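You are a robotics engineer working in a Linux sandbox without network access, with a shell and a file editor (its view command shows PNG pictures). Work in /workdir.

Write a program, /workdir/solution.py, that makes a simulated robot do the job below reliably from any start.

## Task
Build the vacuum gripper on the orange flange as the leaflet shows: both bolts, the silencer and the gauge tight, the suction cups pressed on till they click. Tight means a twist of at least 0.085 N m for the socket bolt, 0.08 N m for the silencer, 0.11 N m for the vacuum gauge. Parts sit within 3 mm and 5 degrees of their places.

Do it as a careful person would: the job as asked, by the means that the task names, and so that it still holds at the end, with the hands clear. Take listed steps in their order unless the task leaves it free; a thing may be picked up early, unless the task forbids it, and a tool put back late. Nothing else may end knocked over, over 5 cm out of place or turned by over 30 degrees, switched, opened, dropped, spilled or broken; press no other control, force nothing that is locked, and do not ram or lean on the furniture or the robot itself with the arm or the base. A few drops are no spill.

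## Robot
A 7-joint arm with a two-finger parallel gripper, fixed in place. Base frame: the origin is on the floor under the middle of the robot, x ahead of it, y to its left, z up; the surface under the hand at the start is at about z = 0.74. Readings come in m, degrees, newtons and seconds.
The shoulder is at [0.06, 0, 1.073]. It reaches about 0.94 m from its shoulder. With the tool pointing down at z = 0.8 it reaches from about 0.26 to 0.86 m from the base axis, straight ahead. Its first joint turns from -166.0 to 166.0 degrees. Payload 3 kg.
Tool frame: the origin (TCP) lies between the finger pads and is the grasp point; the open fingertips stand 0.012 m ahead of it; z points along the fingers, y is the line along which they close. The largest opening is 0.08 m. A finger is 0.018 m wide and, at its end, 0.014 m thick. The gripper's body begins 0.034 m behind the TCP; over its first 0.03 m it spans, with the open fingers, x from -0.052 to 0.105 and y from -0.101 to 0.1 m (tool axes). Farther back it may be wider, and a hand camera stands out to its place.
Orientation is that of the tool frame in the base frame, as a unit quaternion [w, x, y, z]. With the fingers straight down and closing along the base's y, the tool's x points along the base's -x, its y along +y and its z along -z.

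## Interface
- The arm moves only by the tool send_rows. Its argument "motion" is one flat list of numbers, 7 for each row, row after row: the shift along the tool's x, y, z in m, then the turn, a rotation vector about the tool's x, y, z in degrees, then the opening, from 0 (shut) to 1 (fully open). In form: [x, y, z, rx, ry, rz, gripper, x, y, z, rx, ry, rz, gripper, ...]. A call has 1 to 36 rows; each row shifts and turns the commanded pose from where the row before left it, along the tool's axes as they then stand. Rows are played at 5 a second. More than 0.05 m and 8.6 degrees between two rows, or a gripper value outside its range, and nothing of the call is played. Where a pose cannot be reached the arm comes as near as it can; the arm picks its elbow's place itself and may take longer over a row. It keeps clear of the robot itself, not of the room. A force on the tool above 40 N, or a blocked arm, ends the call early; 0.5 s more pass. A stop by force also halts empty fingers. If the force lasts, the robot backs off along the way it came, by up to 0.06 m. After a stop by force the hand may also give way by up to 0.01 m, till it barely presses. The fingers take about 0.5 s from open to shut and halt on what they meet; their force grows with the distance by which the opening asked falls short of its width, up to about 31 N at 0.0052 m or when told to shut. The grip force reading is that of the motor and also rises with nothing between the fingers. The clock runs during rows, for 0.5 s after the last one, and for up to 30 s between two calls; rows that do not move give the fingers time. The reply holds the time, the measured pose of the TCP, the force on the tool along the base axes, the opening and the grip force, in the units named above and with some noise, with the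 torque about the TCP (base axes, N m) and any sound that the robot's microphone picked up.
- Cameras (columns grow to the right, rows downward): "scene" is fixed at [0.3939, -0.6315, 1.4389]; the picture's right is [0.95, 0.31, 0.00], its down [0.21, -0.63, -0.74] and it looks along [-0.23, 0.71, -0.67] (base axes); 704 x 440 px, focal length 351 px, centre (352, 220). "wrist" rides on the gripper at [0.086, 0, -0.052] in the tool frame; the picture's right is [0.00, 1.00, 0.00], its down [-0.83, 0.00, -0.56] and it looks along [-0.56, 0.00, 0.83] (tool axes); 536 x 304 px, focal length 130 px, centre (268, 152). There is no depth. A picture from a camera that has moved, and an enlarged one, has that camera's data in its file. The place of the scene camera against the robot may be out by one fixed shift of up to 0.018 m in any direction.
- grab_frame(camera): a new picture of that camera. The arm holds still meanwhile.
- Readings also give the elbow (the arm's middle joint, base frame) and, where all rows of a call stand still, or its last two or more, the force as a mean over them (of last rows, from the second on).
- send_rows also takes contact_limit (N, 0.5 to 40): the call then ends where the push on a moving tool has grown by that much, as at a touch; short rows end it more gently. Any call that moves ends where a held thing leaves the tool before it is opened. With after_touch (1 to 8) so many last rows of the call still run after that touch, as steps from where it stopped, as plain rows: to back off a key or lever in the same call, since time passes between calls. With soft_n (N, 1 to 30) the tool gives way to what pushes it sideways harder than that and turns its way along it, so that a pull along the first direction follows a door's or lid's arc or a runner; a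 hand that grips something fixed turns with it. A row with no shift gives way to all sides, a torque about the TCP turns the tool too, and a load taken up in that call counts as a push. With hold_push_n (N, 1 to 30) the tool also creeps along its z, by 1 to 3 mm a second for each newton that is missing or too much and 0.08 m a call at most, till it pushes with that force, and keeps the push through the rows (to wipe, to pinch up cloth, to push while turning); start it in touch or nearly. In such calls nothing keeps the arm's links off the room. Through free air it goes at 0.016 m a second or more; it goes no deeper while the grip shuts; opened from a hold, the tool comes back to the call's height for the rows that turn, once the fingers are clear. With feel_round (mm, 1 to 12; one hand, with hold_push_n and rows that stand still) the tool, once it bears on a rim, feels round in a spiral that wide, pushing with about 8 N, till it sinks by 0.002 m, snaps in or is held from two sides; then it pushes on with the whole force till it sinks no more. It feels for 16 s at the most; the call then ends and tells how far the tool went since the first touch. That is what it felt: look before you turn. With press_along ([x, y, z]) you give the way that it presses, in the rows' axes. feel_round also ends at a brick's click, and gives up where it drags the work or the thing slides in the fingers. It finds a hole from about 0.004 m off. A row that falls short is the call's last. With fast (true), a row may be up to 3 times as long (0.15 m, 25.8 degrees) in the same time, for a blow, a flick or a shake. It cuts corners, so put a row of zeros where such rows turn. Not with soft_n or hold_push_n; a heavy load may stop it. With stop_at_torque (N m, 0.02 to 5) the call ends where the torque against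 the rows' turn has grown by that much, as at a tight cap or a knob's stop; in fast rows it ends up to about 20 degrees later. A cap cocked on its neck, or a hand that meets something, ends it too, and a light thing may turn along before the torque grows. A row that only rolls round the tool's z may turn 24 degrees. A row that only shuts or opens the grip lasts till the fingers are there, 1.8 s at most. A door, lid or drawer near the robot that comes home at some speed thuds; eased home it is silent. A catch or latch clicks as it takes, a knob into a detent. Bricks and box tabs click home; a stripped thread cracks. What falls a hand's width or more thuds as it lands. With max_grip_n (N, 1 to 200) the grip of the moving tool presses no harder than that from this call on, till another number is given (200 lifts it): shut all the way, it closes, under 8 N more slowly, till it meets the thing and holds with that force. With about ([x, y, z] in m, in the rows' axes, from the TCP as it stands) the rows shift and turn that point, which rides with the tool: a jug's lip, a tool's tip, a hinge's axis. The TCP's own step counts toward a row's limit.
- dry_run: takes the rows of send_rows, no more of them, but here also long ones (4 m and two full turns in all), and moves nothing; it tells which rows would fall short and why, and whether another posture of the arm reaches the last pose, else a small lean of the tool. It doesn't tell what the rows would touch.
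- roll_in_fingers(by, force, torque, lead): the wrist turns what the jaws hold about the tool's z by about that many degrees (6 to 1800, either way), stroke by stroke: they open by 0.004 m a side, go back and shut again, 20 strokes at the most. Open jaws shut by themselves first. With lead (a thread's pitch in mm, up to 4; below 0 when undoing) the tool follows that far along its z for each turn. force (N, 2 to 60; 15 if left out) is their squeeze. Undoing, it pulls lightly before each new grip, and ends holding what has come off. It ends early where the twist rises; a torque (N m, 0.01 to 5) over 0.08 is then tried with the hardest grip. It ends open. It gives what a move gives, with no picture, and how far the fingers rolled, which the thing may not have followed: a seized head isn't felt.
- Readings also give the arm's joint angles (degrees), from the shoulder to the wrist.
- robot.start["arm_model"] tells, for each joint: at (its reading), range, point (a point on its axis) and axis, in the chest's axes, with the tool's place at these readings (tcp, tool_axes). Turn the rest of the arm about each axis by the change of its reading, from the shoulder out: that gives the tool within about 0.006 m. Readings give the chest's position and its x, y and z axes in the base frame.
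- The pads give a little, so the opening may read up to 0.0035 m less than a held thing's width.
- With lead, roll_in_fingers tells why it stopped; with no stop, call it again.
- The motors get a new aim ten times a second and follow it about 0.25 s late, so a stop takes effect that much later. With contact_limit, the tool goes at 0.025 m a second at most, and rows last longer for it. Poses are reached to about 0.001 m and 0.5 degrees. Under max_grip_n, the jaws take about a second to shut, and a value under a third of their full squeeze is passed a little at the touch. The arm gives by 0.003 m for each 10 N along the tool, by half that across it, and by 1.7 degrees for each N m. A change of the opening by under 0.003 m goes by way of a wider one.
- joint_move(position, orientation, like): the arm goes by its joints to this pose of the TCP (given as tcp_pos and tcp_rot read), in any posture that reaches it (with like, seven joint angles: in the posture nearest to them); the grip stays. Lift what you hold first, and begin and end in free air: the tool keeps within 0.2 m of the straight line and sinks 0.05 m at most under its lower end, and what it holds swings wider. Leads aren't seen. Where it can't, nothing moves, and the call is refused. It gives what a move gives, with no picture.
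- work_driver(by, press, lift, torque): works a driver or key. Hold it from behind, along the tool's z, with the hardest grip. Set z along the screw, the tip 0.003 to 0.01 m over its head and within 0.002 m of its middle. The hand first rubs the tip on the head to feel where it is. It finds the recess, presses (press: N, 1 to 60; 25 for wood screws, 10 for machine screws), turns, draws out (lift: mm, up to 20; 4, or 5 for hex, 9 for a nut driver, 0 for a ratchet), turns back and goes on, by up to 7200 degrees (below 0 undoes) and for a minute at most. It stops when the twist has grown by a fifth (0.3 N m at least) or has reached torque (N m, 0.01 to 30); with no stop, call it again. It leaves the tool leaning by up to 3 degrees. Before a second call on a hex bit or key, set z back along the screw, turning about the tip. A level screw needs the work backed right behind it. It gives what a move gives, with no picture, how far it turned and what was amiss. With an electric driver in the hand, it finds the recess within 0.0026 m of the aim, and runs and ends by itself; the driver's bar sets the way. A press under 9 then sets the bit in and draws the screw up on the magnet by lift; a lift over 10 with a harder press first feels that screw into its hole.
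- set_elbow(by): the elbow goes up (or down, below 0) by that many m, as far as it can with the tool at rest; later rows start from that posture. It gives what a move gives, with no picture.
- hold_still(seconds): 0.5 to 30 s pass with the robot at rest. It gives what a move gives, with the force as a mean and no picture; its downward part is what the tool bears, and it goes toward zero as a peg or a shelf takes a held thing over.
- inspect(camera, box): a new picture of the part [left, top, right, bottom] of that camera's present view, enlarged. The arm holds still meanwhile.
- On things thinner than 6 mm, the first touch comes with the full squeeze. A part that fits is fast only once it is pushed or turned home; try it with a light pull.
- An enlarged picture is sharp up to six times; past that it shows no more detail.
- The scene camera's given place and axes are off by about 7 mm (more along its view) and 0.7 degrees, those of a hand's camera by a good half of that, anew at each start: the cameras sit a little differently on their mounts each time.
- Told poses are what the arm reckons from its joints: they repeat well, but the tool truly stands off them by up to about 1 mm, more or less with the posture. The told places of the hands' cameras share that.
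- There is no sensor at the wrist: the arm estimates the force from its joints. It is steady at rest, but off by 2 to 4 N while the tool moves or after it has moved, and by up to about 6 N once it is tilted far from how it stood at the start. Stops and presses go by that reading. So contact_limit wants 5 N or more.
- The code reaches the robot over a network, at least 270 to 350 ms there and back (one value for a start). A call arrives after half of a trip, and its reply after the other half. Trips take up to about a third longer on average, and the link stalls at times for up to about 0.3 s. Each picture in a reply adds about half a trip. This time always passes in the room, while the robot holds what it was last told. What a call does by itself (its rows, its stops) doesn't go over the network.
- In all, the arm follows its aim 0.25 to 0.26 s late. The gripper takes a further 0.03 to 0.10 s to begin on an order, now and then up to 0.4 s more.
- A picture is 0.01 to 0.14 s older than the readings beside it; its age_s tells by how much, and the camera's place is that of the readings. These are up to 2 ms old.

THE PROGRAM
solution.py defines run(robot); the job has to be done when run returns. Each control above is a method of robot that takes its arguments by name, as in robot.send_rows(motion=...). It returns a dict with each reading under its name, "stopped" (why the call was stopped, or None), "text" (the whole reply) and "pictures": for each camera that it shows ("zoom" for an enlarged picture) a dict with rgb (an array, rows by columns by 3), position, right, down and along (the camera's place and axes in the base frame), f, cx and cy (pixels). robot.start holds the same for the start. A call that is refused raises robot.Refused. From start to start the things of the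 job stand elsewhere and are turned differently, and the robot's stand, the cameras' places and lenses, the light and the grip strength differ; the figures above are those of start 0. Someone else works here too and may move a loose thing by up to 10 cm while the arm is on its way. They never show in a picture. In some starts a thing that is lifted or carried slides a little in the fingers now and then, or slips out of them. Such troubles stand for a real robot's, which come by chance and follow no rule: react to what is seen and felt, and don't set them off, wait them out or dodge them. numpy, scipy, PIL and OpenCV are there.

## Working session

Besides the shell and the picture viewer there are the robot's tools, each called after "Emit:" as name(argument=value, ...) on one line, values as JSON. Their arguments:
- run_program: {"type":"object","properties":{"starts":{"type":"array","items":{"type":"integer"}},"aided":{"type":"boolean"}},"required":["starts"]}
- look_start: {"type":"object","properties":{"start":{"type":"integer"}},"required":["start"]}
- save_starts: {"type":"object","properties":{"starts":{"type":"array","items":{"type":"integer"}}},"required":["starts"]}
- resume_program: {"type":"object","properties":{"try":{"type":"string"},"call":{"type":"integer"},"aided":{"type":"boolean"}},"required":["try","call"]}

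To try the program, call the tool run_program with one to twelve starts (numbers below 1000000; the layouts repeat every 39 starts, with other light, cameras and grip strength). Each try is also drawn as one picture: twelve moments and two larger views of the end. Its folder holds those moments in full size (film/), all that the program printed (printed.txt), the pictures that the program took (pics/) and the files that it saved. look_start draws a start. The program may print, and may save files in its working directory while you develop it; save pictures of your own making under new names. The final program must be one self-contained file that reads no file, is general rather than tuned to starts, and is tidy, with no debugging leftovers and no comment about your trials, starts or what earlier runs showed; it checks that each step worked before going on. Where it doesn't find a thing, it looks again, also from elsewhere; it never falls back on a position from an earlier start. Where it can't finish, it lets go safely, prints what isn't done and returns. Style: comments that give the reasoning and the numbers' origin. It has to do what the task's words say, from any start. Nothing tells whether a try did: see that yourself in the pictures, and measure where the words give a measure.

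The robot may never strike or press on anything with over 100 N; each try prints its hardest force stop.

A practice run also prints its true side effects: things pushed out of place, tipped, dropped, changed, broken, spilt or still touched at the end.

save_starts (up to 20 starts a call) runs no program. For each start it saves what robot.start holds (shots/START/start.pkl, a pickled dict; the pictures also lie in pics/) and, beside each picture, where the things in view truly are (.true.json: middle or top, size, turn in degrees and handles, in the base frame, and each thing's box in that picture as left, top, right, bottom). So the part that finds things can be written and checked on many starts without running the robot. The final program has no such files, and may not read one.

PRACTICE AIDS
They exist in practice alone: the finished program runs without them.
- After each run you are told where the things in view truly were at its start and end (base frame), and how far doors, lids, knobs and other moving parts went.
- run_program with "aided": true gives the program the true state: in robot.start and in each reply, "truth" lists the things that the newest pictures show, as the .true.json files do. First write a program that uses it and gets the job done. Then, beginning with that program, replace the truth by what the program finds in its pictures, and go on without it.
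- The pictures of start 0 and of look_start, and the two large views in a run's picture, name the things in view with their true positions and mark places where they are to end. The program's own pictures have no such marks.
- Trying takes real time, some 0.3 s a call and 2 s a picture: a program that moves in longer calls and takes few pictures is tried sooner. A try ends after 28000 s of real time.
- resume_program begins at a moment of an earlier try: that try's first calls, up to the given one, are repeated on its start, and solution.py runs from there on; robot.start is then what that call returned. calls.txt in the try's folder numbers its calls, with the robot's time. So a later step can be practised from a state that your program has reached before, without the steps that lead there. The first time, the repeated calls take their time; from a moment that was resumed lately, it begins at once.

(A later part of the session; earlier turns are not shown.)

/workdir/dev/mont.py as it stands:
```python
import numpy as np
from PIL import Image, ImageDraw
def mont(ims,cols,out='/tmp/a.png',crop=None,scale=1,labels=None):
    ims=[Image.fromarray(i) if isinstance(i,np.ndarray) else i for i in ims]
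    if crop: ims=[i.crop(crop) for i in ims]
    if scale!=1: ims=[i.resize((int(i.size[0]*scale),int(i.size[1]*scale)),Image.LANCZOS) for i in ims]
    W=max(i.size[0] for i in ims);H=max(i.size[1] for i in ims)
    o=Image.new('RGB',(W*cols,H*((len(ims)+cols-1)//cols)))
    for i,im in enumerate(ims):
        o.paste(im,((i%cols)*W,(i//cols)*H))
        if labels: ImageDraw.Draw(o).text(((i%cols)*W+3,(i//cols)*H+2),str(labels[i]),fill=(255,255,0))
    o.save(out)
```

```bash
cd /workdir; cat src/90_job.py
```

```text
# ---------------------------------------------------------------- the job

# Heights of the parts' undersides over the plate's: where they first meet it, and where they end.
BOLT_ENTRY, BOLT_RESTING, BOLT_SEAT = 7.0, -15.0, -19.0
CARTRIDGE_ENTRY, CARTRIDGE_SEAT = 26.5, 7.0
SILENCER_ENTRY, SILENCER_RESTING, SILENCER_SEAT = 43.0, 23.2, 20.0
GAUGE_ENTRY, GAUGE_RESTING, GAUGE_SEAT = 37.6, 35.2, 32.1
CUP_ENTRY, CUP_SEAT = 46.5, 40.3
SMALL_PARTS = (bolt_kind, cartridge_kind, silencer_kind, gauge_kind, cup_kind)
ALL_ROUND = np.arange(0, 360, 5)
UPRIGHT_REACH = 797  # from the shoulder, with the fingers straight down and the elbow not quite straight


class Job(Handler):

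    def __init__(self, robot):
        super().__init__(robot)
        self.plate = self.key_seat = None
        self.key_drawn = False

    # -- getting hold of a part

    def move_away(self, thing):
        """Carry a thing to a free place. False if the hand cannot get at it."""
        plan = self.plan_grasp(thing)
        if plan:
            self.pick(thing, plan)
        if self.held:
            self.put_down()
        return bool(plan)

    def make_room(self, thing):
        """Move away the small part that is most in the way of this one. False if that would not help."""
        neighbours = [other for other in self.others(thing) if other.kind in SMALL_PARTS + (disc_kind,) and not other.mounted]
        neighbours.sort(key=lambda other: np.linalg.norm(other.middle - thing.middle))
        if self.plan_grasp(thing, self.others(*neighbours[:4])):
            for count in (1, 2, 3, 4):
                for away in itertools.combinations(neighbours[:4], count):
                    if self.plan_grasp(thing, self.others(*away)) and any(map(self.move_away, away)):
                        return True
        return False

    def fetch(self, kind, pose, yaws):
        """Take a loose part so that it can be put at `pose`, regrasping as needed. Returns the hand's yaw there."""
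        def placing(thing, grip):
            # A cup held at more of a slant would swing in the fingers when it is pressed.
            if abs(upright_lean(grip)) > (32 if kind is cup_kind else LEAN_LIMIT):
                return []
            # The plate hides the flange unless the camera looks past one of its long sides.
            if kind is plate_kind and abs(grip[1, 0]) < 0.75:
                return []
            return self.plan_placing(thing, grip, pose, yaws)

        for _ in range(12):
            if self.held:
                if self.held.kind is kind and not self.grasp.rough:
                    for yaw in placing(self.held, self.grip):
                        return yaw
                self.put_down()
            loose = sorted(self.loose(kind), key=lambda thing: (
                not thing.perched, round(tilt_of(thing.pose) / 45), np.linalg.norm(thing.middle - pose[:3, 3])))
            if not loose:
                raise Trouble(f"no loose {kind.name} is to be seen")
            for thing in loose:
                lean = 30 if kind is plate_kind else 90
                plan = (len(yaws) == 1 and self.plan_grasp(thing, most_lean=lean, suits=lambda grip: placing(thing, grip))
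                        or self.plan_grasp(thing, most_lean=lean))
                if plan:
                    self.pick(thing, plan)
                    break
            else:
                if kind is plate_kind and self.distance(loose[0]) > UPRIGHT_REACH:
                    self.draw_nearer(loose[0], loose[0], 50)
                elif not any(map(self.make_room, loose)):
                    raise Trouble(f"the hand cannot get at the {kind.name}")
        raise Trouble(f"no way was found to hold the {kind.name} upright")

    def clear_under_plate(self):
        """Move the parts that the hand could not well reach when their turn has come."""
        plate = Thing(plate_kind, raised(self.flange.pose, DISC.length))
        fittings = [Thing(kind, plate.pose @ shift(*seat)) for kind, seat in (
            (silencer_kind, (0, 0, SILENCER_SEAT)), (gauge_kind, (*PORT_PLACE, GAUGE_SEAT)),
            *((cup_kind, (*stem, CUP_SEAT)) for stem in STEM_PLACES))]

        def hemmed_in(thing):
            fixed = [other for other in self.others() if other.kind not in SMALL_PARTS + (plate_kind,)] + [plate]
            fixed += fittings * (thing.kind is cup_kind) + fittings[:1] * (thing.kind is gauge_kind)
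            return not self.plan_grasp(thing, fixed, most_lean=20)

        for _ in range(10):
            near = [thing for thing in self.others() if thing.kind in SMALL_PARTS
                    and np.linalg.norm((thing.middle - plate.middle)[:2]) < 190]
            if self.held or not any(self.move_away(thing) or self.make_room(thing) for thing in filter(hemmed_in, near)):
                return

    # -- putting it in

    def insert(self, base, seat, entry, yaw, force):
        """Put the held part on its seat in `base`; the depth reached, or a cup's click, tells that it is in."""
        arm, kind = self.arm, self.held.kind

        def short():
            return arm.pose[2, 3] - tool[2, 3]

        def home():
            return any("snap" in sound for sound in arm.sounds) if kind is cup_kind else short() < 1.5

        for attempt in range(3):
            tool = self.bring(base, seat, entry, yaw)
            arm.sounds.clear()
            # The arm gives by 0.3 mm a newton, so it has to aim that far past the seat.
            arm.lower(raised(tool, -0.25 * force), force)
            if not home() and short() < 2.5 and kind is cup_kind:
                arm.lower(raised(tool, -10), 35)
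                if short() < 0.7:
                    return
            if not home() and attempt:
                # It has missed the hole twice: feel for that in a small spiral.
                arm.leave_to("send_rows", motion=[0.0] * 7 * 5, hold_push_n=min(force, 24), feel_round=3,
                             press_along=[float(value) for value in -arm.aim[2, :3]])
            if home():
                return
            arm.go(raised(arm.aim, 20), speed=30)
        raise Trouble(f"the {kind.name} does not go in")

    def height_over(self, base, thing, highest):
        """How high a part stands on `base`, seen from the hand's present place; None if it does not show."""
        pose = Fit(base.kind.shape, base.pose, [self.look_at(base.body)], (1, 1, 1, 0, 0, 0.3), self.near(base)).pose
        guess = pose @ invert(base.pose) @ thing.pose
        view, near = self.look_at(thing.body, (thing.kind.shape, raised(guess, highest))), self.near(thing)
        guesses = [best_of(thing.kind.shape, [raised(guess, by) for by in span(low, high, 0.4)], [view], near)
                   for low, high in ((-5, 5), (-5, highest))]
        fit = max((Fit(thing.kind.shape, guess, [view], (0.3, 0.3, 2, 0.5, 0.5, 0), near) for guess in guesses),
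                  key=lambda fit: fit.support)
        return (invert(pose) @ fit.pose)[2, 3] if fit.support > 0.4 else None

    def confirm(self, base, thing, entry):
        """See that a part is at its seat, from a second side if need be."""
        arm, wanted = self.arm, (invert(base.pose) @ thing.pose)[2, 3]
        for swing in (0, 70, -140):
            if swing or np.linalg.norm((arm.pose[:3, 3] - thing.middle)[:2]) > 50:
                self.travel(hand_pose((*thing.middle[:2], FLANGE_TOP + 130), yaw_of(arm.pose) + swing))
            height = self.height_over(base, thing, entry + 2)
            if height is not None and abs(height - wanted) < 2.0:
                return
        thing.mounted = False
        if height is None:
            self.things.remove(thing)
        else:
            thing.pose, thing.perched = raised(thing.pose, height - wanted), True
        raise Trouble(f"the {thing.kind.name} is not at its seat")

    def built_in(self, kind, pose):
        return next((thing for thing in self.things if thing.kind is kind and thing.mounted
                     and np.linalg.norm((thing.pose - pose)[:2, 3]) < 8), None)

    def mount(self, kind, base, seat, entry, yaws=ALL_ROUND, force=12):
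        """Fetch a part, put it at `seat` on `base`, which it meets at the height `entry`, and check it."""
        thing, entry = self.built_in(kind, base.pose @ seat), entry - seat[2, 3]
        if not thing:
            yaw = self.fetch(kind, base.pose @ seat, yaws)
            try:
                self.insert(base, seat, entry, yaw, force)
            except Trouble:
                # If it has left the fingers right over its seat, it may well be there.
                if self.arm.width > 3 or np.linalg.norm((self.arm.pose - base.pose @ seat)[:2, 3]) > 25:
                    raise
            thing = self.let_go()
            thing.pose, thing.mounted = base.pose @ seat, True
            self.withdraw(55)
            if kind is cup_kind and "pop" in " ".join(self.arm.sounds).split("snap")[-1]:
                thing.mounted, thing.perched = False, True
                raise Trouble("the suction cup has popped off again")
        self.confirm(base, thing, entry)
        return thing

    # -- the leaflet's steps

    def fit_disc(self):
        self.mount(disc_kind, self.flange, np.eye(4), 24, [None])

    def fit_plate(self):
        if self.loose(plate_kind):
            self.clear_under_plate()
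        self.plate = self.mount(plate_kind, self.flange, shift(z=DISC.length), 24, [None], 14)

    def set_bolt(self, x, y):
        # The fingers pass the boss only with the camera side facing away from it.
        outward = azimuth(self.plate.pose[:3, :2] @ (x, y))
        self.mount(bolt_kind, self.plate, shift(x, y, BOLT_RESTING), BOLT_ENTRY, outward + span(-10, 10, 5), force=8)

    def take_key(self):
        """Hold the key along the tool's axis; if it has slid askew, put it back and take it anew."""
        for _ in range(4):
            if self.held:
                self.check_grip()
                if self.held.kind is not key_kind:
                    self.put_down()
                elif np.hypot(*self.grip[:2, 3]) > 4 or tilt_of(self.grip) < 177:
                    self.return_key()
                else:
                    return
            keys = self.loose(key_kind)
            if keys and self.distance(keys[0]) > UPRIGHT_REACH and not self.key_drawn:
                # The hand must not lean when it takes the key; the block may end up to 50 mm from its place.
                self.draw_nearer(keys[0], self.block(), min(self.distance(keys[0]) - UPRIGHT_REACH + 12, 42))
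                self.key_drawn = True
                continue
            plan = keys and self.plan_grasp(keys[0], most_lean=0)
            if not plan:
                break
            spin = azimuth((invert(self.block().pose) @ keys[0].pose)[:, 0])
            self.key_seat = KEY_SEAT @ turn(z=spin)
            self.pick(keys[0], plan)
        raise Trouble("the hand cannot get hold of the hex key")

    def block(self):
        for block in self.loose(block_kind):
            return block
        raise Trouble("the drilled block is not to be seen")

    def tighten_bolt(self, x, y):
        """Drive the bolt until the twist has risen twice running, with its head down on the plate."""
        arm, plate = self.arm, self.plate
        head, tight = shift(x, y, BOLT_RESTING + BOLT.length), 0
        for _ in range(14):
            self.take_key()
            if np.linalg.norm((arm.pose @ self.grip - plate.pose @ head)[:3, 3]) > 20:
                yaws = self.plan_placing(self.held, self.grip, raised(plate.pose @ head, 5), ALL_ROUND)
                if not yaws:
                    raise Trouble("there is no room for the key over the bolt")
                self.bring(plate, head, 3, yaws[0])
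            else:
                above = holding(self.grip, raised(plate.pose @ head, 4), yaw_of(arm.pose))
                arm.go(raised(above, 7), speed=30)
                arm.home_in(above, UP, self.grip[:3, 3], within=0.7)
            # 0.25 N m is three times what is asked, and well over the wrist's own friction of 0.1.
            reply = arm.leave_to("work_driver", by=3600, press=10, lift=5, torque=0.25)
            tip = (invert(plate.pose) @ arm.pose @ self.grip)[2, 3]
            # At the end the tip stands some 4 mm deep in a head that bears on the plate.
            seated = "twist" in (reply["stopped"] or "") and tip < BOLT_SEAT + BOLT.length - 2.5
            tight = tight + 1 if seated else 0
            arm.go(raised(arm.aim, 8), speed=20)
            if tight > 1 and reply["turned"] < 30:
                return arm.go(raised(arm.aim, 25), speed=50)
        raise Trouble("the bolt does not come tight")

    def return_key(self):
        if self.held:
            self.insert(self.block(), self.key_seat, 17, None, force=7)
            self.let_go()
            self.withdraw(50)

    def fit_cartridge(self):
        self.mount(cartridge_kind, self.plate, shift(z=CARTRIDGE_SEAT), CARTRIDGE_ENTRY, force=14)

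    def twist_home(self, opening):
        """Turn a seated part on with the hardest grip, and open without turning back. Returns the twist that it bore.

        Rolling may end a few degrees back from the seat, so the last turn is made by hand.
        """
        arm = self.arm

        def step():
            arm.play([arm.aim @ turn(z=2), arm.aim @ turn(z=4)])
            return arm.reply["moment"][2]

        # The reading includes the wrist's own friction, which shows while the fingers are open.
        idle = np.mean([step() for _ in range(3)][1:])
        arm.jaws(0, 200)
        twists = [0.0]
        while len(twists) < 9 and min(twists[-2:]) < 0.2:
            twists.append(step() - idle)
        arm.jaws(opening)
        return np.mean(twists[-2:])

    def screw_on(self, kind, x, y, entry, resting, seat, lead, torque):
        arm, plate, grasp = self.arm, self.plate, GRASPS[kind]
        thing = self.built_in(kind, plate.pose @ shift(x, y)) or self.mount(kind, plate, shift(x, y, resting), entry, force=8)
        # It is taken anew, square and centred, since the wrist turns it about the tool's axis.
        points = self.obstacles()
        tools = [grasp.tool(plate.pose @ shift(x, y, (resting + seat) / 2 + 1), yaw, 0) for yaw in ALL_ROUND]
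        tool = min((tool for tool in tools if -150 < arm.wrist_turn(tool) < 60),
                   key=lambda tool: self.strain(tool) - min(self.room(tool, grasp.opening, points), 4))
        arm.opening = grasp.opening
        self.travel(raised(tool, 25))
        arm.home_in(tool, UP)
        tool = raised(tool, (seat - resting) / 2)
        for _ in range(5):
            # The wrist's own friction adds 0.1 N m to what the robot feels.
            reply = arm.leave_to("roll_in_fingers", by=1440, force=15, torque=torque + 0.1, lead=lead)
            arm.jaws(grasp.opening)
            arm.go(raised(arm.aim, 12), raised(tool, 12), speed=40)
            arm.home_in(tool, UP)
            borne = self.twist_home(grasp.opening) if reply["stopped"] else 0
            if borne > torque + 0.05:
                break
        self.withdraw(55)
        thing.pose = plate.pose @ shift(x, y, seat)
        height = self.height_over(plate, thing, 6)
        if borne <= torque + 0.05 or height is None or height > seat + 1.2:
            raise Trouble(f"the {kind.name} does not come tight")

    def press_cup(self, x, y):
        self.mount(cup_kind, self.plate, shift(x, y, CUP_SEAT), CUP_ENTRY, force=28)

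    # -- the whole

    def steps(self):
        yield "finding the flange", self.find_flange, ()
        yield "looking over the bench", self.survey, ()
        yield "the adapter disc", self.fit_disc, ()
        yield "the gripper plate", self.fit_plate, ()
        for number, spot in enumerate(BOLT_PLACES, 1):
            yield f"putting in bolt {number}", self.set_bolt, spot
        for number, spot in enumerate(BOLT_PLACES, 1):
            yield f"tightening bolt {number}", self.tighten_bolt, spot
        yield "putting the key back", self.return_key, ()
        yield "the ejector cartridge", self.fit_cartridge, ()
        yield "the silencer", self.screw_on, (silencer_kind, 0, 0, SILENCER_ENTRY, SILENCER_RESTING, SILENCER_SEAT, 1.4, 0.08)
        yield "the vacuum gauge", self.screw_on, (gauge_kind, *PORT_PLACE, GAUGE_ENTRY, GAUGE_RESTING, GAUGE_SEAT, 1.0, 0.11)
        for number, spot in enumerate(STEM_PLACES, 1):
            yield f"suction cup {number}", self.press_cup, spot

    def recover(self, thorough=False):
        """After trouble: get clear, empty the fingers and look over the bench again."""
        arm = self.arm
        arm.leave_to("hold_still", seconds=1.0)
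        self.withdraw(40)
        if self.held:
            try:
                self.check_grip()
            except Trouble:
                if arm.width > 3:
                    self.put_down()
                else:
                    self.things.remove(self.held)
                    self.held = None
        if not self.held:
            arm.jaws(60)
        if self.flange:
            self.survey(thorough)

    def attempt(self, name, step, given):
        for count in range(6):
            try:
                if count:
                    self.recover(thorough=count > 1)
                step(*given)
                return True
            except (Trouble, self.arm.robot.Refused) as trouble:
                print(f"{name}: {trouble}")
        return False

    def give_up(self):
        """Leave nothing in the fingers."""
        for way in (self.recover, self.return_key if self.held and self.held.kind is key_kind else self.put_down):
            try:
                if self.held:
                    way()
            except (Trouble, self.arm.robot.Refused) as trouble:
                print(f"letting go: {trouble}")

    def work(self):
        steps = list(self.steps())
        while steps and self.attempt(*steps[0]):
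            steps.pop(0)
        if self.held:
            self.give_up()
        self.arm.play(self.arm.line(raised(self.arm.aim, 60), 100))
        print("Not done: " + ", ".join(name for name, _, _ in steps) if steps else "The gripper is built.")


def run(robot):
    Job(robot).work()
```

```bash
cd /workdir; cat dev/dbg.py dev/x1.py dev/off.py dev/ed.py dev/shp.py; cat lg.sh blob.sh dv.sh ov.py; ls runs | tail -30
```

```text
import pickle, time as _time
from PIL import Image as _Image
DBG=[]
def dump(name,obj): pickle.dump(obj,open(name+'.pkl','wb'))
def overlay(fit,name=None):
    ims=[]
    for o in fit.outlines:
        im=cv2.resize(o.view.rgb,None,fx=2,fy=2,interpolation=cv2.INTER_CUBIC)
        for a,g in zip(o.drawn(fit.pose)[0],o.borne_out(fit.pose)):
            cv2.circle(im,(int(round((a[0]*2+.5)*16)),int(round((a[1]*2+.5)*16))),16,(255,255,0) if g else (255,0,255),-1,cv2.LINE_AA,4)
        ims.append(im)
    if name: _Image.fromarray(np.hstack(ims)).save(name+'.jpg',quality=88)
    return ims
import inspect as _inspect, os as _os
np.set_printoptions(suppress=True,precision=2,linewidth=200)
N=[0]; QUIET=[False]; _LOG=open('log.txt','w',buffering=1)
def log(*a): print(*a,file=_LOG)
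_fit0=Fit.__init__
def _fit(self,shape,*a,**k):
    _fit0(self,shape,*a,**k)
    fr=_inspect.currentframe().f_back
    names=[]
    while fr and len(names)<3: names.append(fr.f_code.co_name); fr=fr.f_back
    if any(n in('settle','calibrate','find_flange') for n in names): return
    tag=[n for n in names if not n.startswith('<')][0]
    nm=[k for k,v in globals().items() if v is shape]
    N[0]+=1; overlay(self,f'o{N[0]:03d}_{tag}'); log(f' o{N[0]}',tag,*nm[:1],f'{self.support:.2f}',self.change.round(2))
Fit.__init__=_fit
CALLS=[0]
def txt(r):
    L=[l for l in r['text'].split('\n') if not l.startswith(('joint angles','elbow','chest','t:','tcp_rot','truth','joints allow','stopped in row'))]
    log('    ','; '.join(L)[:600])
_call0=Arm.call
def _call(self,name,**k):
    r=_call0(self,name,**k)
    extra={a:b for a,b in k.items() if a!='motion'}
    keys=set(r)-{'t','tcp_pos','tcp_rot','wrist_force','moment','width','grasp_force','joint angles','elbow','chest position','chest axes','stopped','text','pictures','mean force','truth',"joints allow a turn about the tool's z of"}; keys={k for k in keys if not k.startswith('stopped in')}
    if name not in('send_rows','hold_still') or (extra and 'max_grip_n' not in extra and 'seconds' not in extra) or r['stopped'] or keys:
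        log(f"  t={r['t']}",name,extra,'STOP:'+r['stopped'][:60] if r['stopped'] else ''); txt(r)
    return r
Arm.call=_call
_h0=Arm.home_in
def _h(self,goal,back,point=(0,0,0),within=.35):
    t=self.reply['t']; _h0(self,goal,back,point,within); log('  home_in',(place(self.pose,point)-place(goal,point)).round(2),f"{self.reply['t']-t:.1f}s")
Arm.home_in=_h
def snap(c,t,spread=(.5,.5,3,1,1,0)):
    v=c.look_at(t.body)
    f=Fit(t.kind.shape,t.pose,[v],spread,c.near(t,t.middle)); return f
def shot(c,name,*bodies):
    _Image.fromarray(c.look_at(*bodies).rgb).save(name+'.jpg')

import traceback as _tb
class _Proxy:
    def __init__(s,r): s.r=r; s.start=r.start; s.Refused=r.Refused
    def __getattr__(s,n):
        f=getattr(s.r,n)
        def g(**k):
            CALLS[0]+=1
            return f(**k)
        return g
def _nm(x): return x.kind.name if isinstance(x,Thing) else x.name if isinstance(x,Kind) else ''
def _trace(cls,name,show=None):
    f=getattr(cls,name)
    def g(self,*a,**k):
        log(f"> {name.replace('close_on','pick')} {' '.join(filter(None,map(_nm,a)))} t={self.arm.reply['t']:.0f} call={CALLS[0]}",*(show(self,*a) if show else ()))
        return f(self,*a,**k)
    setattr(cls,name,g)
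_trace(Handler,'close_on',lambda s,t,p:(t.middle.round(0),f'tilt {tilt_of(t.pose):.0f} yaw {p[1]:.0f} lean {p[2]} depth {p[0].depth}'+' ROUGH'*p[0].rough))
for _n in ('put_down','bring','let_go','draw_nearer'): _trace(Handler,_n)
for _n in ('recover','make_room'): _trace(Job,_n)
_s0=Cell.survey
def _s(self,*a,**k):
    log(f"> survey t={self.arm.reply['t']:.0f}"); _s0(self,*a,**k); N[0]+=1
    if self.search:
        ims=[]
        for v in self.search.views:
            im=v.rgb.copy()
            for t in self.things:
                if t is self.held: continue
                p=v.project(t.middle); cv2.circle(im,(int(p[0]),int(p[1])),10,(255,255,0),1); cv2.putText(im,t.kind.name.split()[-1][:4],(int(p[0])+10,int(p[1])),0,.45,(255,255,0),1)
            ims.append(im)
        ims+=[ims[0]*0]*(len(ims)%2)
        _Image.fromarray(np.vstack([np.hstack(ims[i:i+2]) for i in range(0,len(ims),2)])).save(f'o{N[0]:03d}_survey.jpg',quality=85)
    for t in self.things:
        if not t.mounted: log('    ',t.kind.name,t.middle.round(0),f'tilt {tilt_of(t.pose):.0f}',f"{getattr(t,'merit',0):.2f}")
Cell.survey=_s
_ho=Job.height_over
def _hov(self,b,t,h):
    r=_ho(self,b,t,h); log('  height',t.kind.name,r and round(r,2),'want',(invert(b.pose)@t.pose)[2,3].round(1)); return r
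Job.height_over=_hov
_tw=Job.twist_home
def _twh(self,o):
    t=self.arm.reply['t']; r=_tw(self,o); log('  twist borne',round(r,2),f"{self.arm.reply['t']-t:.0f}s"); return r
Job.twist_home=_twh
_T0=Trouble.__init__
def _T(self,*a):
    _T0(self,*a); log('!! TROUBLE',*a,[f.name for f in _tb.extract_stack()[:-1] if not f.name.startswith(('_','g','<'))][-4:])
Trouble.__init__=_T
def store(c,name):
    st=c.arm.robot.start
    K=lambda t:None if t is None else c.things.index(t)
    d={k:v for k,v in c.__dict__.items() if k not in('arm','camera','things','search','flange','held','plate','grasp')}
    dump(name,dict(corr=c.camera.correction,things=[(t.kind.name,t.pose,t.mounted,{k:v for k,v in t.__dict__.items() if k not in('kind','pose','mounted')}) for t in c.things],d=d,
        model={k:st[k] for k in ('arm_model','chest position')},aim=c.arm.aim,opening=c.arm.opening,held=K(c.held),plate=K(c.plate),grasp=c.grasp and c.grasp.__dict__,calls=CALLS[0],step=STEP[0],
        area=c.search and np.packbits(c.search.area)))
STEP=[0]; STOP=[99]
_a0=Job.attempt
def _a(self,name,step,given):
    STEP[0]=[n for n,_,_ in self.steps()].index(name)
    if STEP[0]<FIRST[0]: return True
    if STEP[0]>=STOP[0]: return False
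    log(f"==== {STEP[0]} {name} t={self.arm.reply['t']:.0f} call={CALLS[0]}",np.round(self.arm.reply['joint angles'])); store(self,f'state{STEP[0]:02d}')
    return _a0(self,name,step,given)
Job.attempt=_a
FIRST=[0]
def restore(robot,blob):
    import base64,zlib
    S=pickle.loads(zlib.decompress(base64.b64decode(blob)))
    CALLS[0]=S['calls']; r=robot.hold_still(seconds=.5)
    robot.start={**r,**S['model']}
    c=Job(robot); c.camera.correction=S['corr']; c.arm.aim=S['aim']; c.arm.opening=S['opening']; c.__dict__.update(S['d'])
    K={k.name:k for k in list(globals().values()) if isinstance(k,Kind)}
    for n,p,m,e in S['things']:
        t=Thing(K[n],p,m); t.__dict__.update(e); c.things.append(t)
    c.flange=c.things[0]
    for k in('held','plate'): setattr(c,k,None if S[k] is None else c.things[S[k]])
    if S['grasp']: c.grasp=Grasp(0,0,0); c.grasp.__dict__.update(S['grasp'])
    if S['area'] is not None:
        c.search=Search.__new__(Search); c.search.ground=place(c.flange.pose if c.bench is None else c.bench, grid(span(-600, 700, 3.), span(-400, 450, 3.), [-50])[:, :, 0])
        sh=c.search.ground.shape[:2]; c.search.area=np.unpackbits(S['area'])[:sh[0]*sh[1]].reshape(sh)>0
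    FIRST[0]=S['step']
    if c.bench is None: c.bench=c.flange.pose
    return c
def run(robot):
    robot=_Proxy(robot)
    try:
        c=restore(robot,BLOB) if 'BLOB' in globals() else Job(robot)
        globals().get('experiment',Job.work)(c)
        log('END t=',c.arm.reply['t'])
    except Exception:
        log(_tb.format_exc()); print(_tb.format_exc()[-600:])
import pickle,glob,sys,time
sys.path[:0]=['/workdir/dev','/workdir']
from mont import mont
exec(''.join(open(f).read() for f in sorted(glob.glob('/workdir/src/*.py')))+open('/workdir/dev/dbg.py').read())
np.set_printoptions(suppress=True,linewidth=200,precision=2)
def mk(d,corr=None):
    v=View.__new__(View); v.__dict__.update(d); v.smooth=cv2.GaussianBlur(v.rgb.astype(np.float32),(0,0),.7)
    if corr is not None: v.pose=v.told@corr
    return v
KINDS={k.name:k for k in list(globals().values()) if isinstance(k,Kind)}
def load(run,step):
    d=glob.glob(f'/workdir/runs/{run}*')[0]; S=pickle.load(open(f'{d}/state{step:02d}.pkl','rb'))
    class R: start={**pickle.load(open('/workdir/shots/0/start.pkl','rb')),**S['model']}
    c=Job(R); c.camera.correction=S['corr']; c.arm.aim=c.arm.pose=S['aim']; c.arm.opening=c.arm.width=S['opening']; c.__dict__.update(S['d'])
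    for n,p,m,e in S['things']:
        t=Thing(KINDS[n],p,m); t.__dict__.update(e); c.things.append(t)
    c.flange=c.things[0]
    for k in('held','plate'): setattr(c,k,None if S[k] is None else c.things[S[k]])
    if S['grasp']: c.grasp=Grasp(0,0,0); c.grasp.__dict__.update(S['grasp'])
    if S['area'] is not None:
        c.search=Search.__new__(Search); c.search.ground=place(c.flange.pose, grid(span(-600, 700, 3.), span(-400, 450, 3.), [-50])[:, :, 0])
        sh=c.search.ground.shape[:2]; c.search.area=np.unpackbits(S['area'])[:sh[0]*sh[1]].reshape(sh)>0
    return c
def sub(f,a,b,n=1):
    s=open(f).read(); assert s.count(a)>=1,(f,a); open(f,'w').write(s.replace(a,b) if n==0 else s.replace(a,b,n))
def between(f,a,b,new):
    s=open(f).read(); i=s.index(a); j=s.index(b,i) if b else len(s); open(f,'w').write(s[:i]+new+s[j:])
A,C,S,F,D,L,H,J=[f'/workdir/src/{n}.py' for n in('20_arm','30_camera','40_shapes','50_fit','60_find','70_cell','80_hand','90_job')]
exec(open('/workdir/dev/off.py').read())
import re,json,os
from PIL import Image
def pic(d,n,corr):
    j=json.load(open(f'{d}/pics/{n}.json')); p={k:np.array(v) if isinstance(v,list) else v for k,v in j.items()}
    p['rgb']=np.array(Image.open(f'{d}/pics/{n}.png').convert('RGB')); return View(p,corr)
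def picks(name,runs='02[2-9]',tilt='0'):
    out=[]
    for d in sorted(glob.glob(f'/workdir/runs/{runs}*')):
        if not os.path.exists(d+'/state02.pkl'): continue
        corr=pickle.load(open(d+'/state02.pkl','rb'))['corr']; zs=sorted(int(f.split('/')[-1].split('_')[0]) for f in glob.glob(d+'/pics/*_zoom.json'))
        cs=[int(l.split()[0]) for l in open(d+'/calls.txt') if 'inspect' in l]
        for l in open(d+'/log.txt'):
            m=re.match(rf'> pick {name} t=\d+ call=(\d+) \[(.*)\] tilt {tilt} ',l)
            if m:
                ns=[z for z,c in zip(zs,cs) if c>int(m[1])][:3]; vs=[pic(d,f'{z:03d}_zoom',corr) for z in ns]
                for v in vs: v.tool=v.told@invert(HandCamera.MOUNT); v.screens=[(hand_shape(GRASPS[KINDS[name]].opening),v.tool)]
                out.append((np.array(m[2].split(),float),vs))
    return out
def refine(name,make,p0,fixed=(),n=8,tilt='0'):
    k=KINDS[name]; P=picks(name,tilt=tilt)[:n]; p=dict(p0); poses=[]
    for mid,vs in P:
        poses.append(shift(*mid)@k.rests[0 if tilt=='0' else 1]@shift()); poses[-1][2,3]+=mid[2]-place(poses[-1],k.middle)[2]
    keys=[a for a in p if a not in fixed]
    for it in range(6):
        S=make(**p); rows=[];res=[];ws=[];sup=[];fits=[]
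        for i,(mid,vs) in enumerate(P):
            f=Fit(S,poses[i],vs,(2,2,1,0,0,0)); poses[i]=f.pose; sup.append(f.support); fits.append(f)
            for o in f.outlines:
                eye=place(invert(f.pose),o.view.pose[:3,3]); pts=S.edges(eye)[0]
                idx=cKDTree(pts).query(o.points)[1]; r0=o.misses(f.pose)/o.scale; J=np.zeros((len(r0),len(keys)+3*len(P))); keep=o.points
                for c,a in enumerate(keys):
                    q=make(**{**p,a:p[a]+.001}).edges(eye)[0]
                    if len(q)==len(pts): o.points=q[idx]; J[:,c]=(o.misses(f.pose)/o.scale-r0)/.001; o.points=keep
                for c in range(3): J[:,len(keys)+3*i+c]=(o.misses(shift(*np.eye(3)[c]*.01)@f.pose)/o.scale-r0)/.01
                rows.append(J);res.append(r0);ws.append(o.weights/(1+(r0/.25)**2))
        J,r,w=np.concatenate(rows),np.concatenate(res),np.concatenate(ws)
        d=-np.linalg.solve(J.T*w@J+np.eye(J.shape[1])*.5,J.T*w@r)
        for c,a in enumerate(keys): p[a]+=d[c]
    print(name,{a:round(float(b),2) for a,b in p.items()},'support',np.round(sup,2),'z',[round(x[2,3],1) for x in poses])
    return fits
def show(fits,n=2):
    ims=[]
    for f in fits[:n]:
        row=[]
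        for o,im in zip(f.outlines,overlay(f)):
            c=o.drawn(f.pose)[0].mean(0)*2; x=int(np.clip(c[0]-240,0,1072-480)); y=int(np.clip(c[1]-240,0,608-480)); row.append(np.clip(im[y:y+480,x:x+480]*1.4,0,255).astype(np.uint8))
        ims.append(np.hstack(row))
    Image.fromarray(np.vstack(ims)).save('/tmp/a.png')
#!/bin/bash
# lg.sh RUN : compact log
grep -v "^ o\|^     [a-z][a-z ]* \[\|^  home_in\|^> let_go\|^> bring" /workdir/runs/$1*/log.txt | sed 's/tcp_pos: //; s/wrist_force/F/; s/moment: \[[^]]*\];//; s/grasp_force/g/; s/stopped in row [0-9]*: the force on the tool changed by as much a.*/touch/' | cut -c1-${2:-170}
#!/bin/bash
# blob.sh RUN STEP : make dev/blob.py, print call number
python3 - "$@" <<'P'
import sys,glob,zlib,base64,pickle
d=glob.glob(f'/workdir/runs/{sys.argv[1]}*')[0]; b=open(f'{d}/state{int(sys.argv[2]):02d}.pkl','rb').read()
open('/workdir/dev/blob.py','w').write("BLOB='%s'\n"%base64.b64encode(zlib.compress(b)).decode()); print(d,'call',pickle.loads(b)['calls'])
P
#!/bin/bash
cd /workdir; ./build.sh dev/dbg.py dev/x1.py "$@"
import sys,glob
sys.path.insert(0,'/workdir/dev')
from mont import mont
from PIL import Image
d=sys.argv[1] if '/' in sys.argv[1] else glob.glob(f'/workdir/runs/{sys.argv[1]}*')[0]
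ims=[];lab=[]
for a in sys.argv[2:]:
    f=(glob.glob(f'{d}/o{int(a):03d}_*') if a.isdigit() else glob.glob(f'{d}/{a}*'))[0]
    im=Image.open(f); 
    if im.size[0]>1072: im=im.crop((im.size[0]-1072,0,im.size[0],608))
    ims.append(im.resize((536,304),Image.LANCZOS)); lab.append(f.split('/')[-1])
mont(ims,3 if len(ims)>4 else 2,labels=lab)
022_start4
022_start5
023_start0
024_start0
025_start0
026_start1
026_start10
026_start11
026_start12
026_start13
026_start14
026_start15
026_start4
026_start5
026_start6
026_start7
026_start8
027_start1
027_start11
027_start13
027_start14
027_start16
027_start17
027_start18
027_start27
027_start3
027_start4
027_start5
027_start9
028_start3
```

```bash
cd /workdir; ls runs/028_start3 | head; cat runs/028_start3/printed.txt | head; ./lg.sh 028_start3 | tail -20
```

```text
calls.txt
film
film.png
printed.txt
solution.py
[-3.5, 33.7, -40.2, 116.6, 33.0, 41.4, 116.3] [0.4942, -0.4026, 0.8516] [-0.001, 1.0, -0.008, 0.001] [0.2839, -0.067, 1.301] t: 818.2
tcp_pos: [0.4942, -0.4026, 0.8516]
tcp_rot: [-0.001, 1.0, -0.008, 0.001]
wrist_force: [1.0, 1.6, 0.4]
mean force: [1.47, 1.45, 0.22]
moment: [-0.14, 0.09, -0.1]
width: 0.0389
grasp_force: 0.1
joint angles: [-3.5, 33.7, -40.2, 116.6, 33.0, 41.4, 116.3]
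elbow: [0.2839, -0.067, 1.301]
```

```bash
cd /workdir; grep -v "^     [a-z][a-z ]* \[" runs/027_start4/log.txt | cut -c1-200 | sed -n '/==== 3/,$p' | head -70
```

```text
==== 3 the gripper plate t=90 call=62 [  26.   44.   29.   91.  -26.   52. -181.]
> pick suction cup t=90 call=62 [550. 607. 753.] tilt 0 yaw -89 lean 0 depth -2
 o16 fit_resting CUP 0.92 [-0.06  0.48 -0.1   0.    0.    0.  ]
 o17 fit_resting CUP 0.92 [-0.08  0.16 -0.11  0.    0.    0.  ]
 o18 fit_resting CUP 0.82 [-0.31  0.    0.14  0.    0.    0.  ]
  home_in [ 0.05 -0.07 -0.16] 2.5s
 o19 fit_resting CUP 0.87 [ 0.16 -0.25  0.35  0.    0.    0.  ]
 o20 check_grip CUP 0.66 [-0.14  0.2   0.12  0.56 -0.71  0.  ]
 o21 check_grip CUP 0.74 [-0.14  0.1   0.35  0.09  0.2   0.  ]
> put_down  t=112 call=72
  t=119.8 send_rows {'contact_limit': 10} 
     tcp_pos: [0.3236, 0.5316, 0.7628]; wrist_force: [-2.0, -0.9, 4.7]; moment: [-0.29, -0.07, -0.11]; width: 0.0283; grasp_force: 29.0
> let_go  t=120 call=75
> pick silencer t=124 call=77 [591. 505. 754.] tilt 0 yaw -66 lean 0 depth 6
 o22 fit_resting SILENCER 0.86 [-0.19  0.63 -0.41  0.    0.    0.  ]
 o23 fit_resting SILENCER 0.86 [-0.21  0.3  -0.41  0.    0.    0.  ]
 o24 fit_resting SILENCER 0.93 [ 0.18 -0.2   0.51  0.    0.    0.  ]
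  home_in [-0.09  0.34 -0.02] 2.5s
 o25 fit_resting SILENCER 0.87 [-0.    0.13 -0.11  0.    0.    0.  ]
 o26 check_grip SILENCER 0.75 [-0.1   0.13 -0.07 -0.15 -0.22  0.  ]
> put_down  t=144 call=87
  t=151.7 send_rows {'contact_limit': 10} 
     tcp_pos: [0.7051, 0.1505, 0.7672]; wrist_force: [-2.2, -0.3, 5.2]; moment: [-0.09, 0.05, 0.04]; width: 0.0252; grasp_force: 28.7
> let_go  t=152 call=90
> pick ejector cartridge t=156 call=92 [462. 598. 758.] tilt 0 yaw -84 lean 0 depth 6
 o27 fit_resting CARTRIDGE 0.98 [0.05 0.41 0.3  0.   0.   0.  ]
 o28 fit_resting CARTRIDGE 0.97 [ 0.07 -0.23  0.24  0.    0.    0.  ]
 o29 fit_resting CARTRIDGE 0.98 [ 0.09 -0.19  0.32  0.    0.    0.  ]
  home_in [-0.26  0.28 -0.4 ] 2.5s
 o30 fit_resting CARTRIDGE 0.95 [-0.07 -0.03  0.02  0.    0.    0.  ]
 o31 check_grip CARTRIDGE 0.96 [-0.02  0.07 -0.01  0.1  -0.43  0.  ]
> put_down  t=176 call=102
  t=182.2 send_rows {'contact_limit': 10} 
     tcp_pos: [0.4127, 0.4175, 0.7762]; wrist_force: [-0.6, -0.1, 5.9]; moment: [-0.18, 0.1, 0.13]; width: 0.0109; grasp_force: 28.6
> let_go  t=182 call=105
> pick gripper plate t=187 call=108 [284. 751. 763.] tilt 0 yaw -7 lean 0 depth 6
 o32 fit_resting PLATE 0.89 [-0.04  0.5   0.64  0.    0.   -0.01]
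 o33 fit_resting PLATE 0.89 [ 0.29  0.17  0.64  0.    0.   -0.01]
 o34 fit_resting PLATE 0.90 [-0.07  0.17 -0.13  0.    0.    0.01]
  home_in [-0.23  0.42 -0.5 ] 5.1s
 o35 fit_resting PLATE 0.91 [-0.03  0.08  0.02  0.    0.   -0.01]
 o36 check_grip PLATE 0.88 [ 0.01  0.11  0.19  0.12  0.02 -0.49]
> bring flange t=208 call=120
 o37 check_grip PLATE 0.48 [ 0.04 -0.37  0.71  0.24  1.49 -1.54]
 o38 check_grip PLATE 0.55 [ 0.78 -0.19 -1.26 -0.31  1.08 -2.4 ]
 o39 bring FLANGE 0.90 [0.32 0.26 0.08 0.   0.   0.09]
 o40 check_grip PLATE 0.42 [ 0.05 -0.36  0.71 -0.47  0.44 -1.3 ]
 o41 check_grip PLATE 0.42 [-0.11 -0.06 -0.66 -0.35  0.5  -1.18]
 o42 bring FLANGE 0.89 [-0.11 -0.02  0.21  0.    0.    0.03]
  home_in [-0.18 -0.26  0.02] 5.5s
  t=225.4 send_rows {'contact_limit': 14} STOP:stopped in row 6: the force on the tool changed by as much a
     tcp_pos: [0.509, 0.5305, 0.8401]; wrist_force: [-0.8, -0.8, -1.3]; moment: [-0.13, -0.09, 0.02]; width: 0.0193; grasp_force: 29.2
> bring flange t=227 call=131
 o43 check_grip PLATE 0.36 [ 0.05 -0.36  0.75 -0.11  0.65  0.34]
 o44 check_grip PLATE 0.42 [-0.02 -0.16 -0.68 -0.2   1.32 -1.61]
 o45 bring FLANGE 0.82 [-0.17 -0.16 -0.02  0.    0.    0.02]
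 o46 check_grip PLATE 0.38 [ 0.03 -0.36  0.77 -0.   -0.13  0.02]
 o47 check_grip PLATE 0.35 [ 0.   -0.36 -0.16 -0.17 -0.43  0.02]
 o48 bring FLANGE 0.82 [ 0.04 -0.03  0.15  0.    0.   -0.01]
  home_in [-0.14  0.14  0.22] 5.5s
  t=239.1 send_rows {'contact_limit': 14} STOP:stopped in row 5: the force on the tool changed by as much a
     tcp_pos: [0.5089, 0.5317, 0.8413]; wrist_force: [-1.9, 1.2, -1.6]; moment: [-0.22, -0.26, -0.02]; width: 0.0193; grasp_force: 28.4
  t=256.5 send_rows {'hold_push_n': 14, 'feel_round': 3, 'press_along': [-0.0008604844527468965, 0.00996561063878964, 0.9999499718341427]} 
     tcp_pos: [0.5063, 0.532, 0.8407]; wrist_force: [-0.5, 1.3, 3.1]; mean force: [-0.5, -0.73, 5.45]; moment: [-0.05, -0.26, -0.02]; width: 0.0193; grasp_force: 29.1; the tool went since the first to
> bring flange t=260 call=145
 o49 check_grip PLATE 0.34 [0.14 0.23 1.04 0.77 0.09 0.54]
 o50 check_grip PLATE 0.38 [-0.25 -0.03  0.36  0.2  -0.23  0.3 ]
!! TROUBLE the gripper plate does not show in the fingers as it should ['mount', 'insert', 'bring', 'check_grip']
> recover  t=262 call=147
 o51 check_grip PLATE 0.37 [ 0.07  0.13  0.84 -0.3   0.73  0.44]
```

```bash
cd /workdir; python3 ov.py runs/027_start4 36 37 38 41 44 50; ls runs/027_start4/pics | tail -40; tail -5 runs/027_start4/calls.txt
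```

```text
613_zoom.json
613_zoom.png
614_zoom.json
614_zoom.png
615_zoom.json
615_zoom.png
616_zoom.json
616_zoom.png
618_zoom.json
618_zoom.png
619_zoom.json
619_zoom.png
620_zoom.json
620_zoom.png
621_zoom.json
621_zoom.png
623_zoom.json
623_zoom.png
624_zoom.json
624_zoom.png
625_zoom.json
625_zoom.png
626_zoom.json
626_zoom.png
628_zoom.json
628_zoom.png
629_zoom.json
629_zoom.png
630_zoom.json
630_zoom.png
631_zoom.json
631_zoom.png
633_zoom.json
633_zoom.png
634_zoom.json
634_zoom.png
635_zoom.json
635_zoom.png
636_zoom.json
636_zoom.png
586 833.5 s inspect
587 833.9 s inspect
588 834.4 s inspect
589 834.8 s inspect
590 851.1 s send_rows
```

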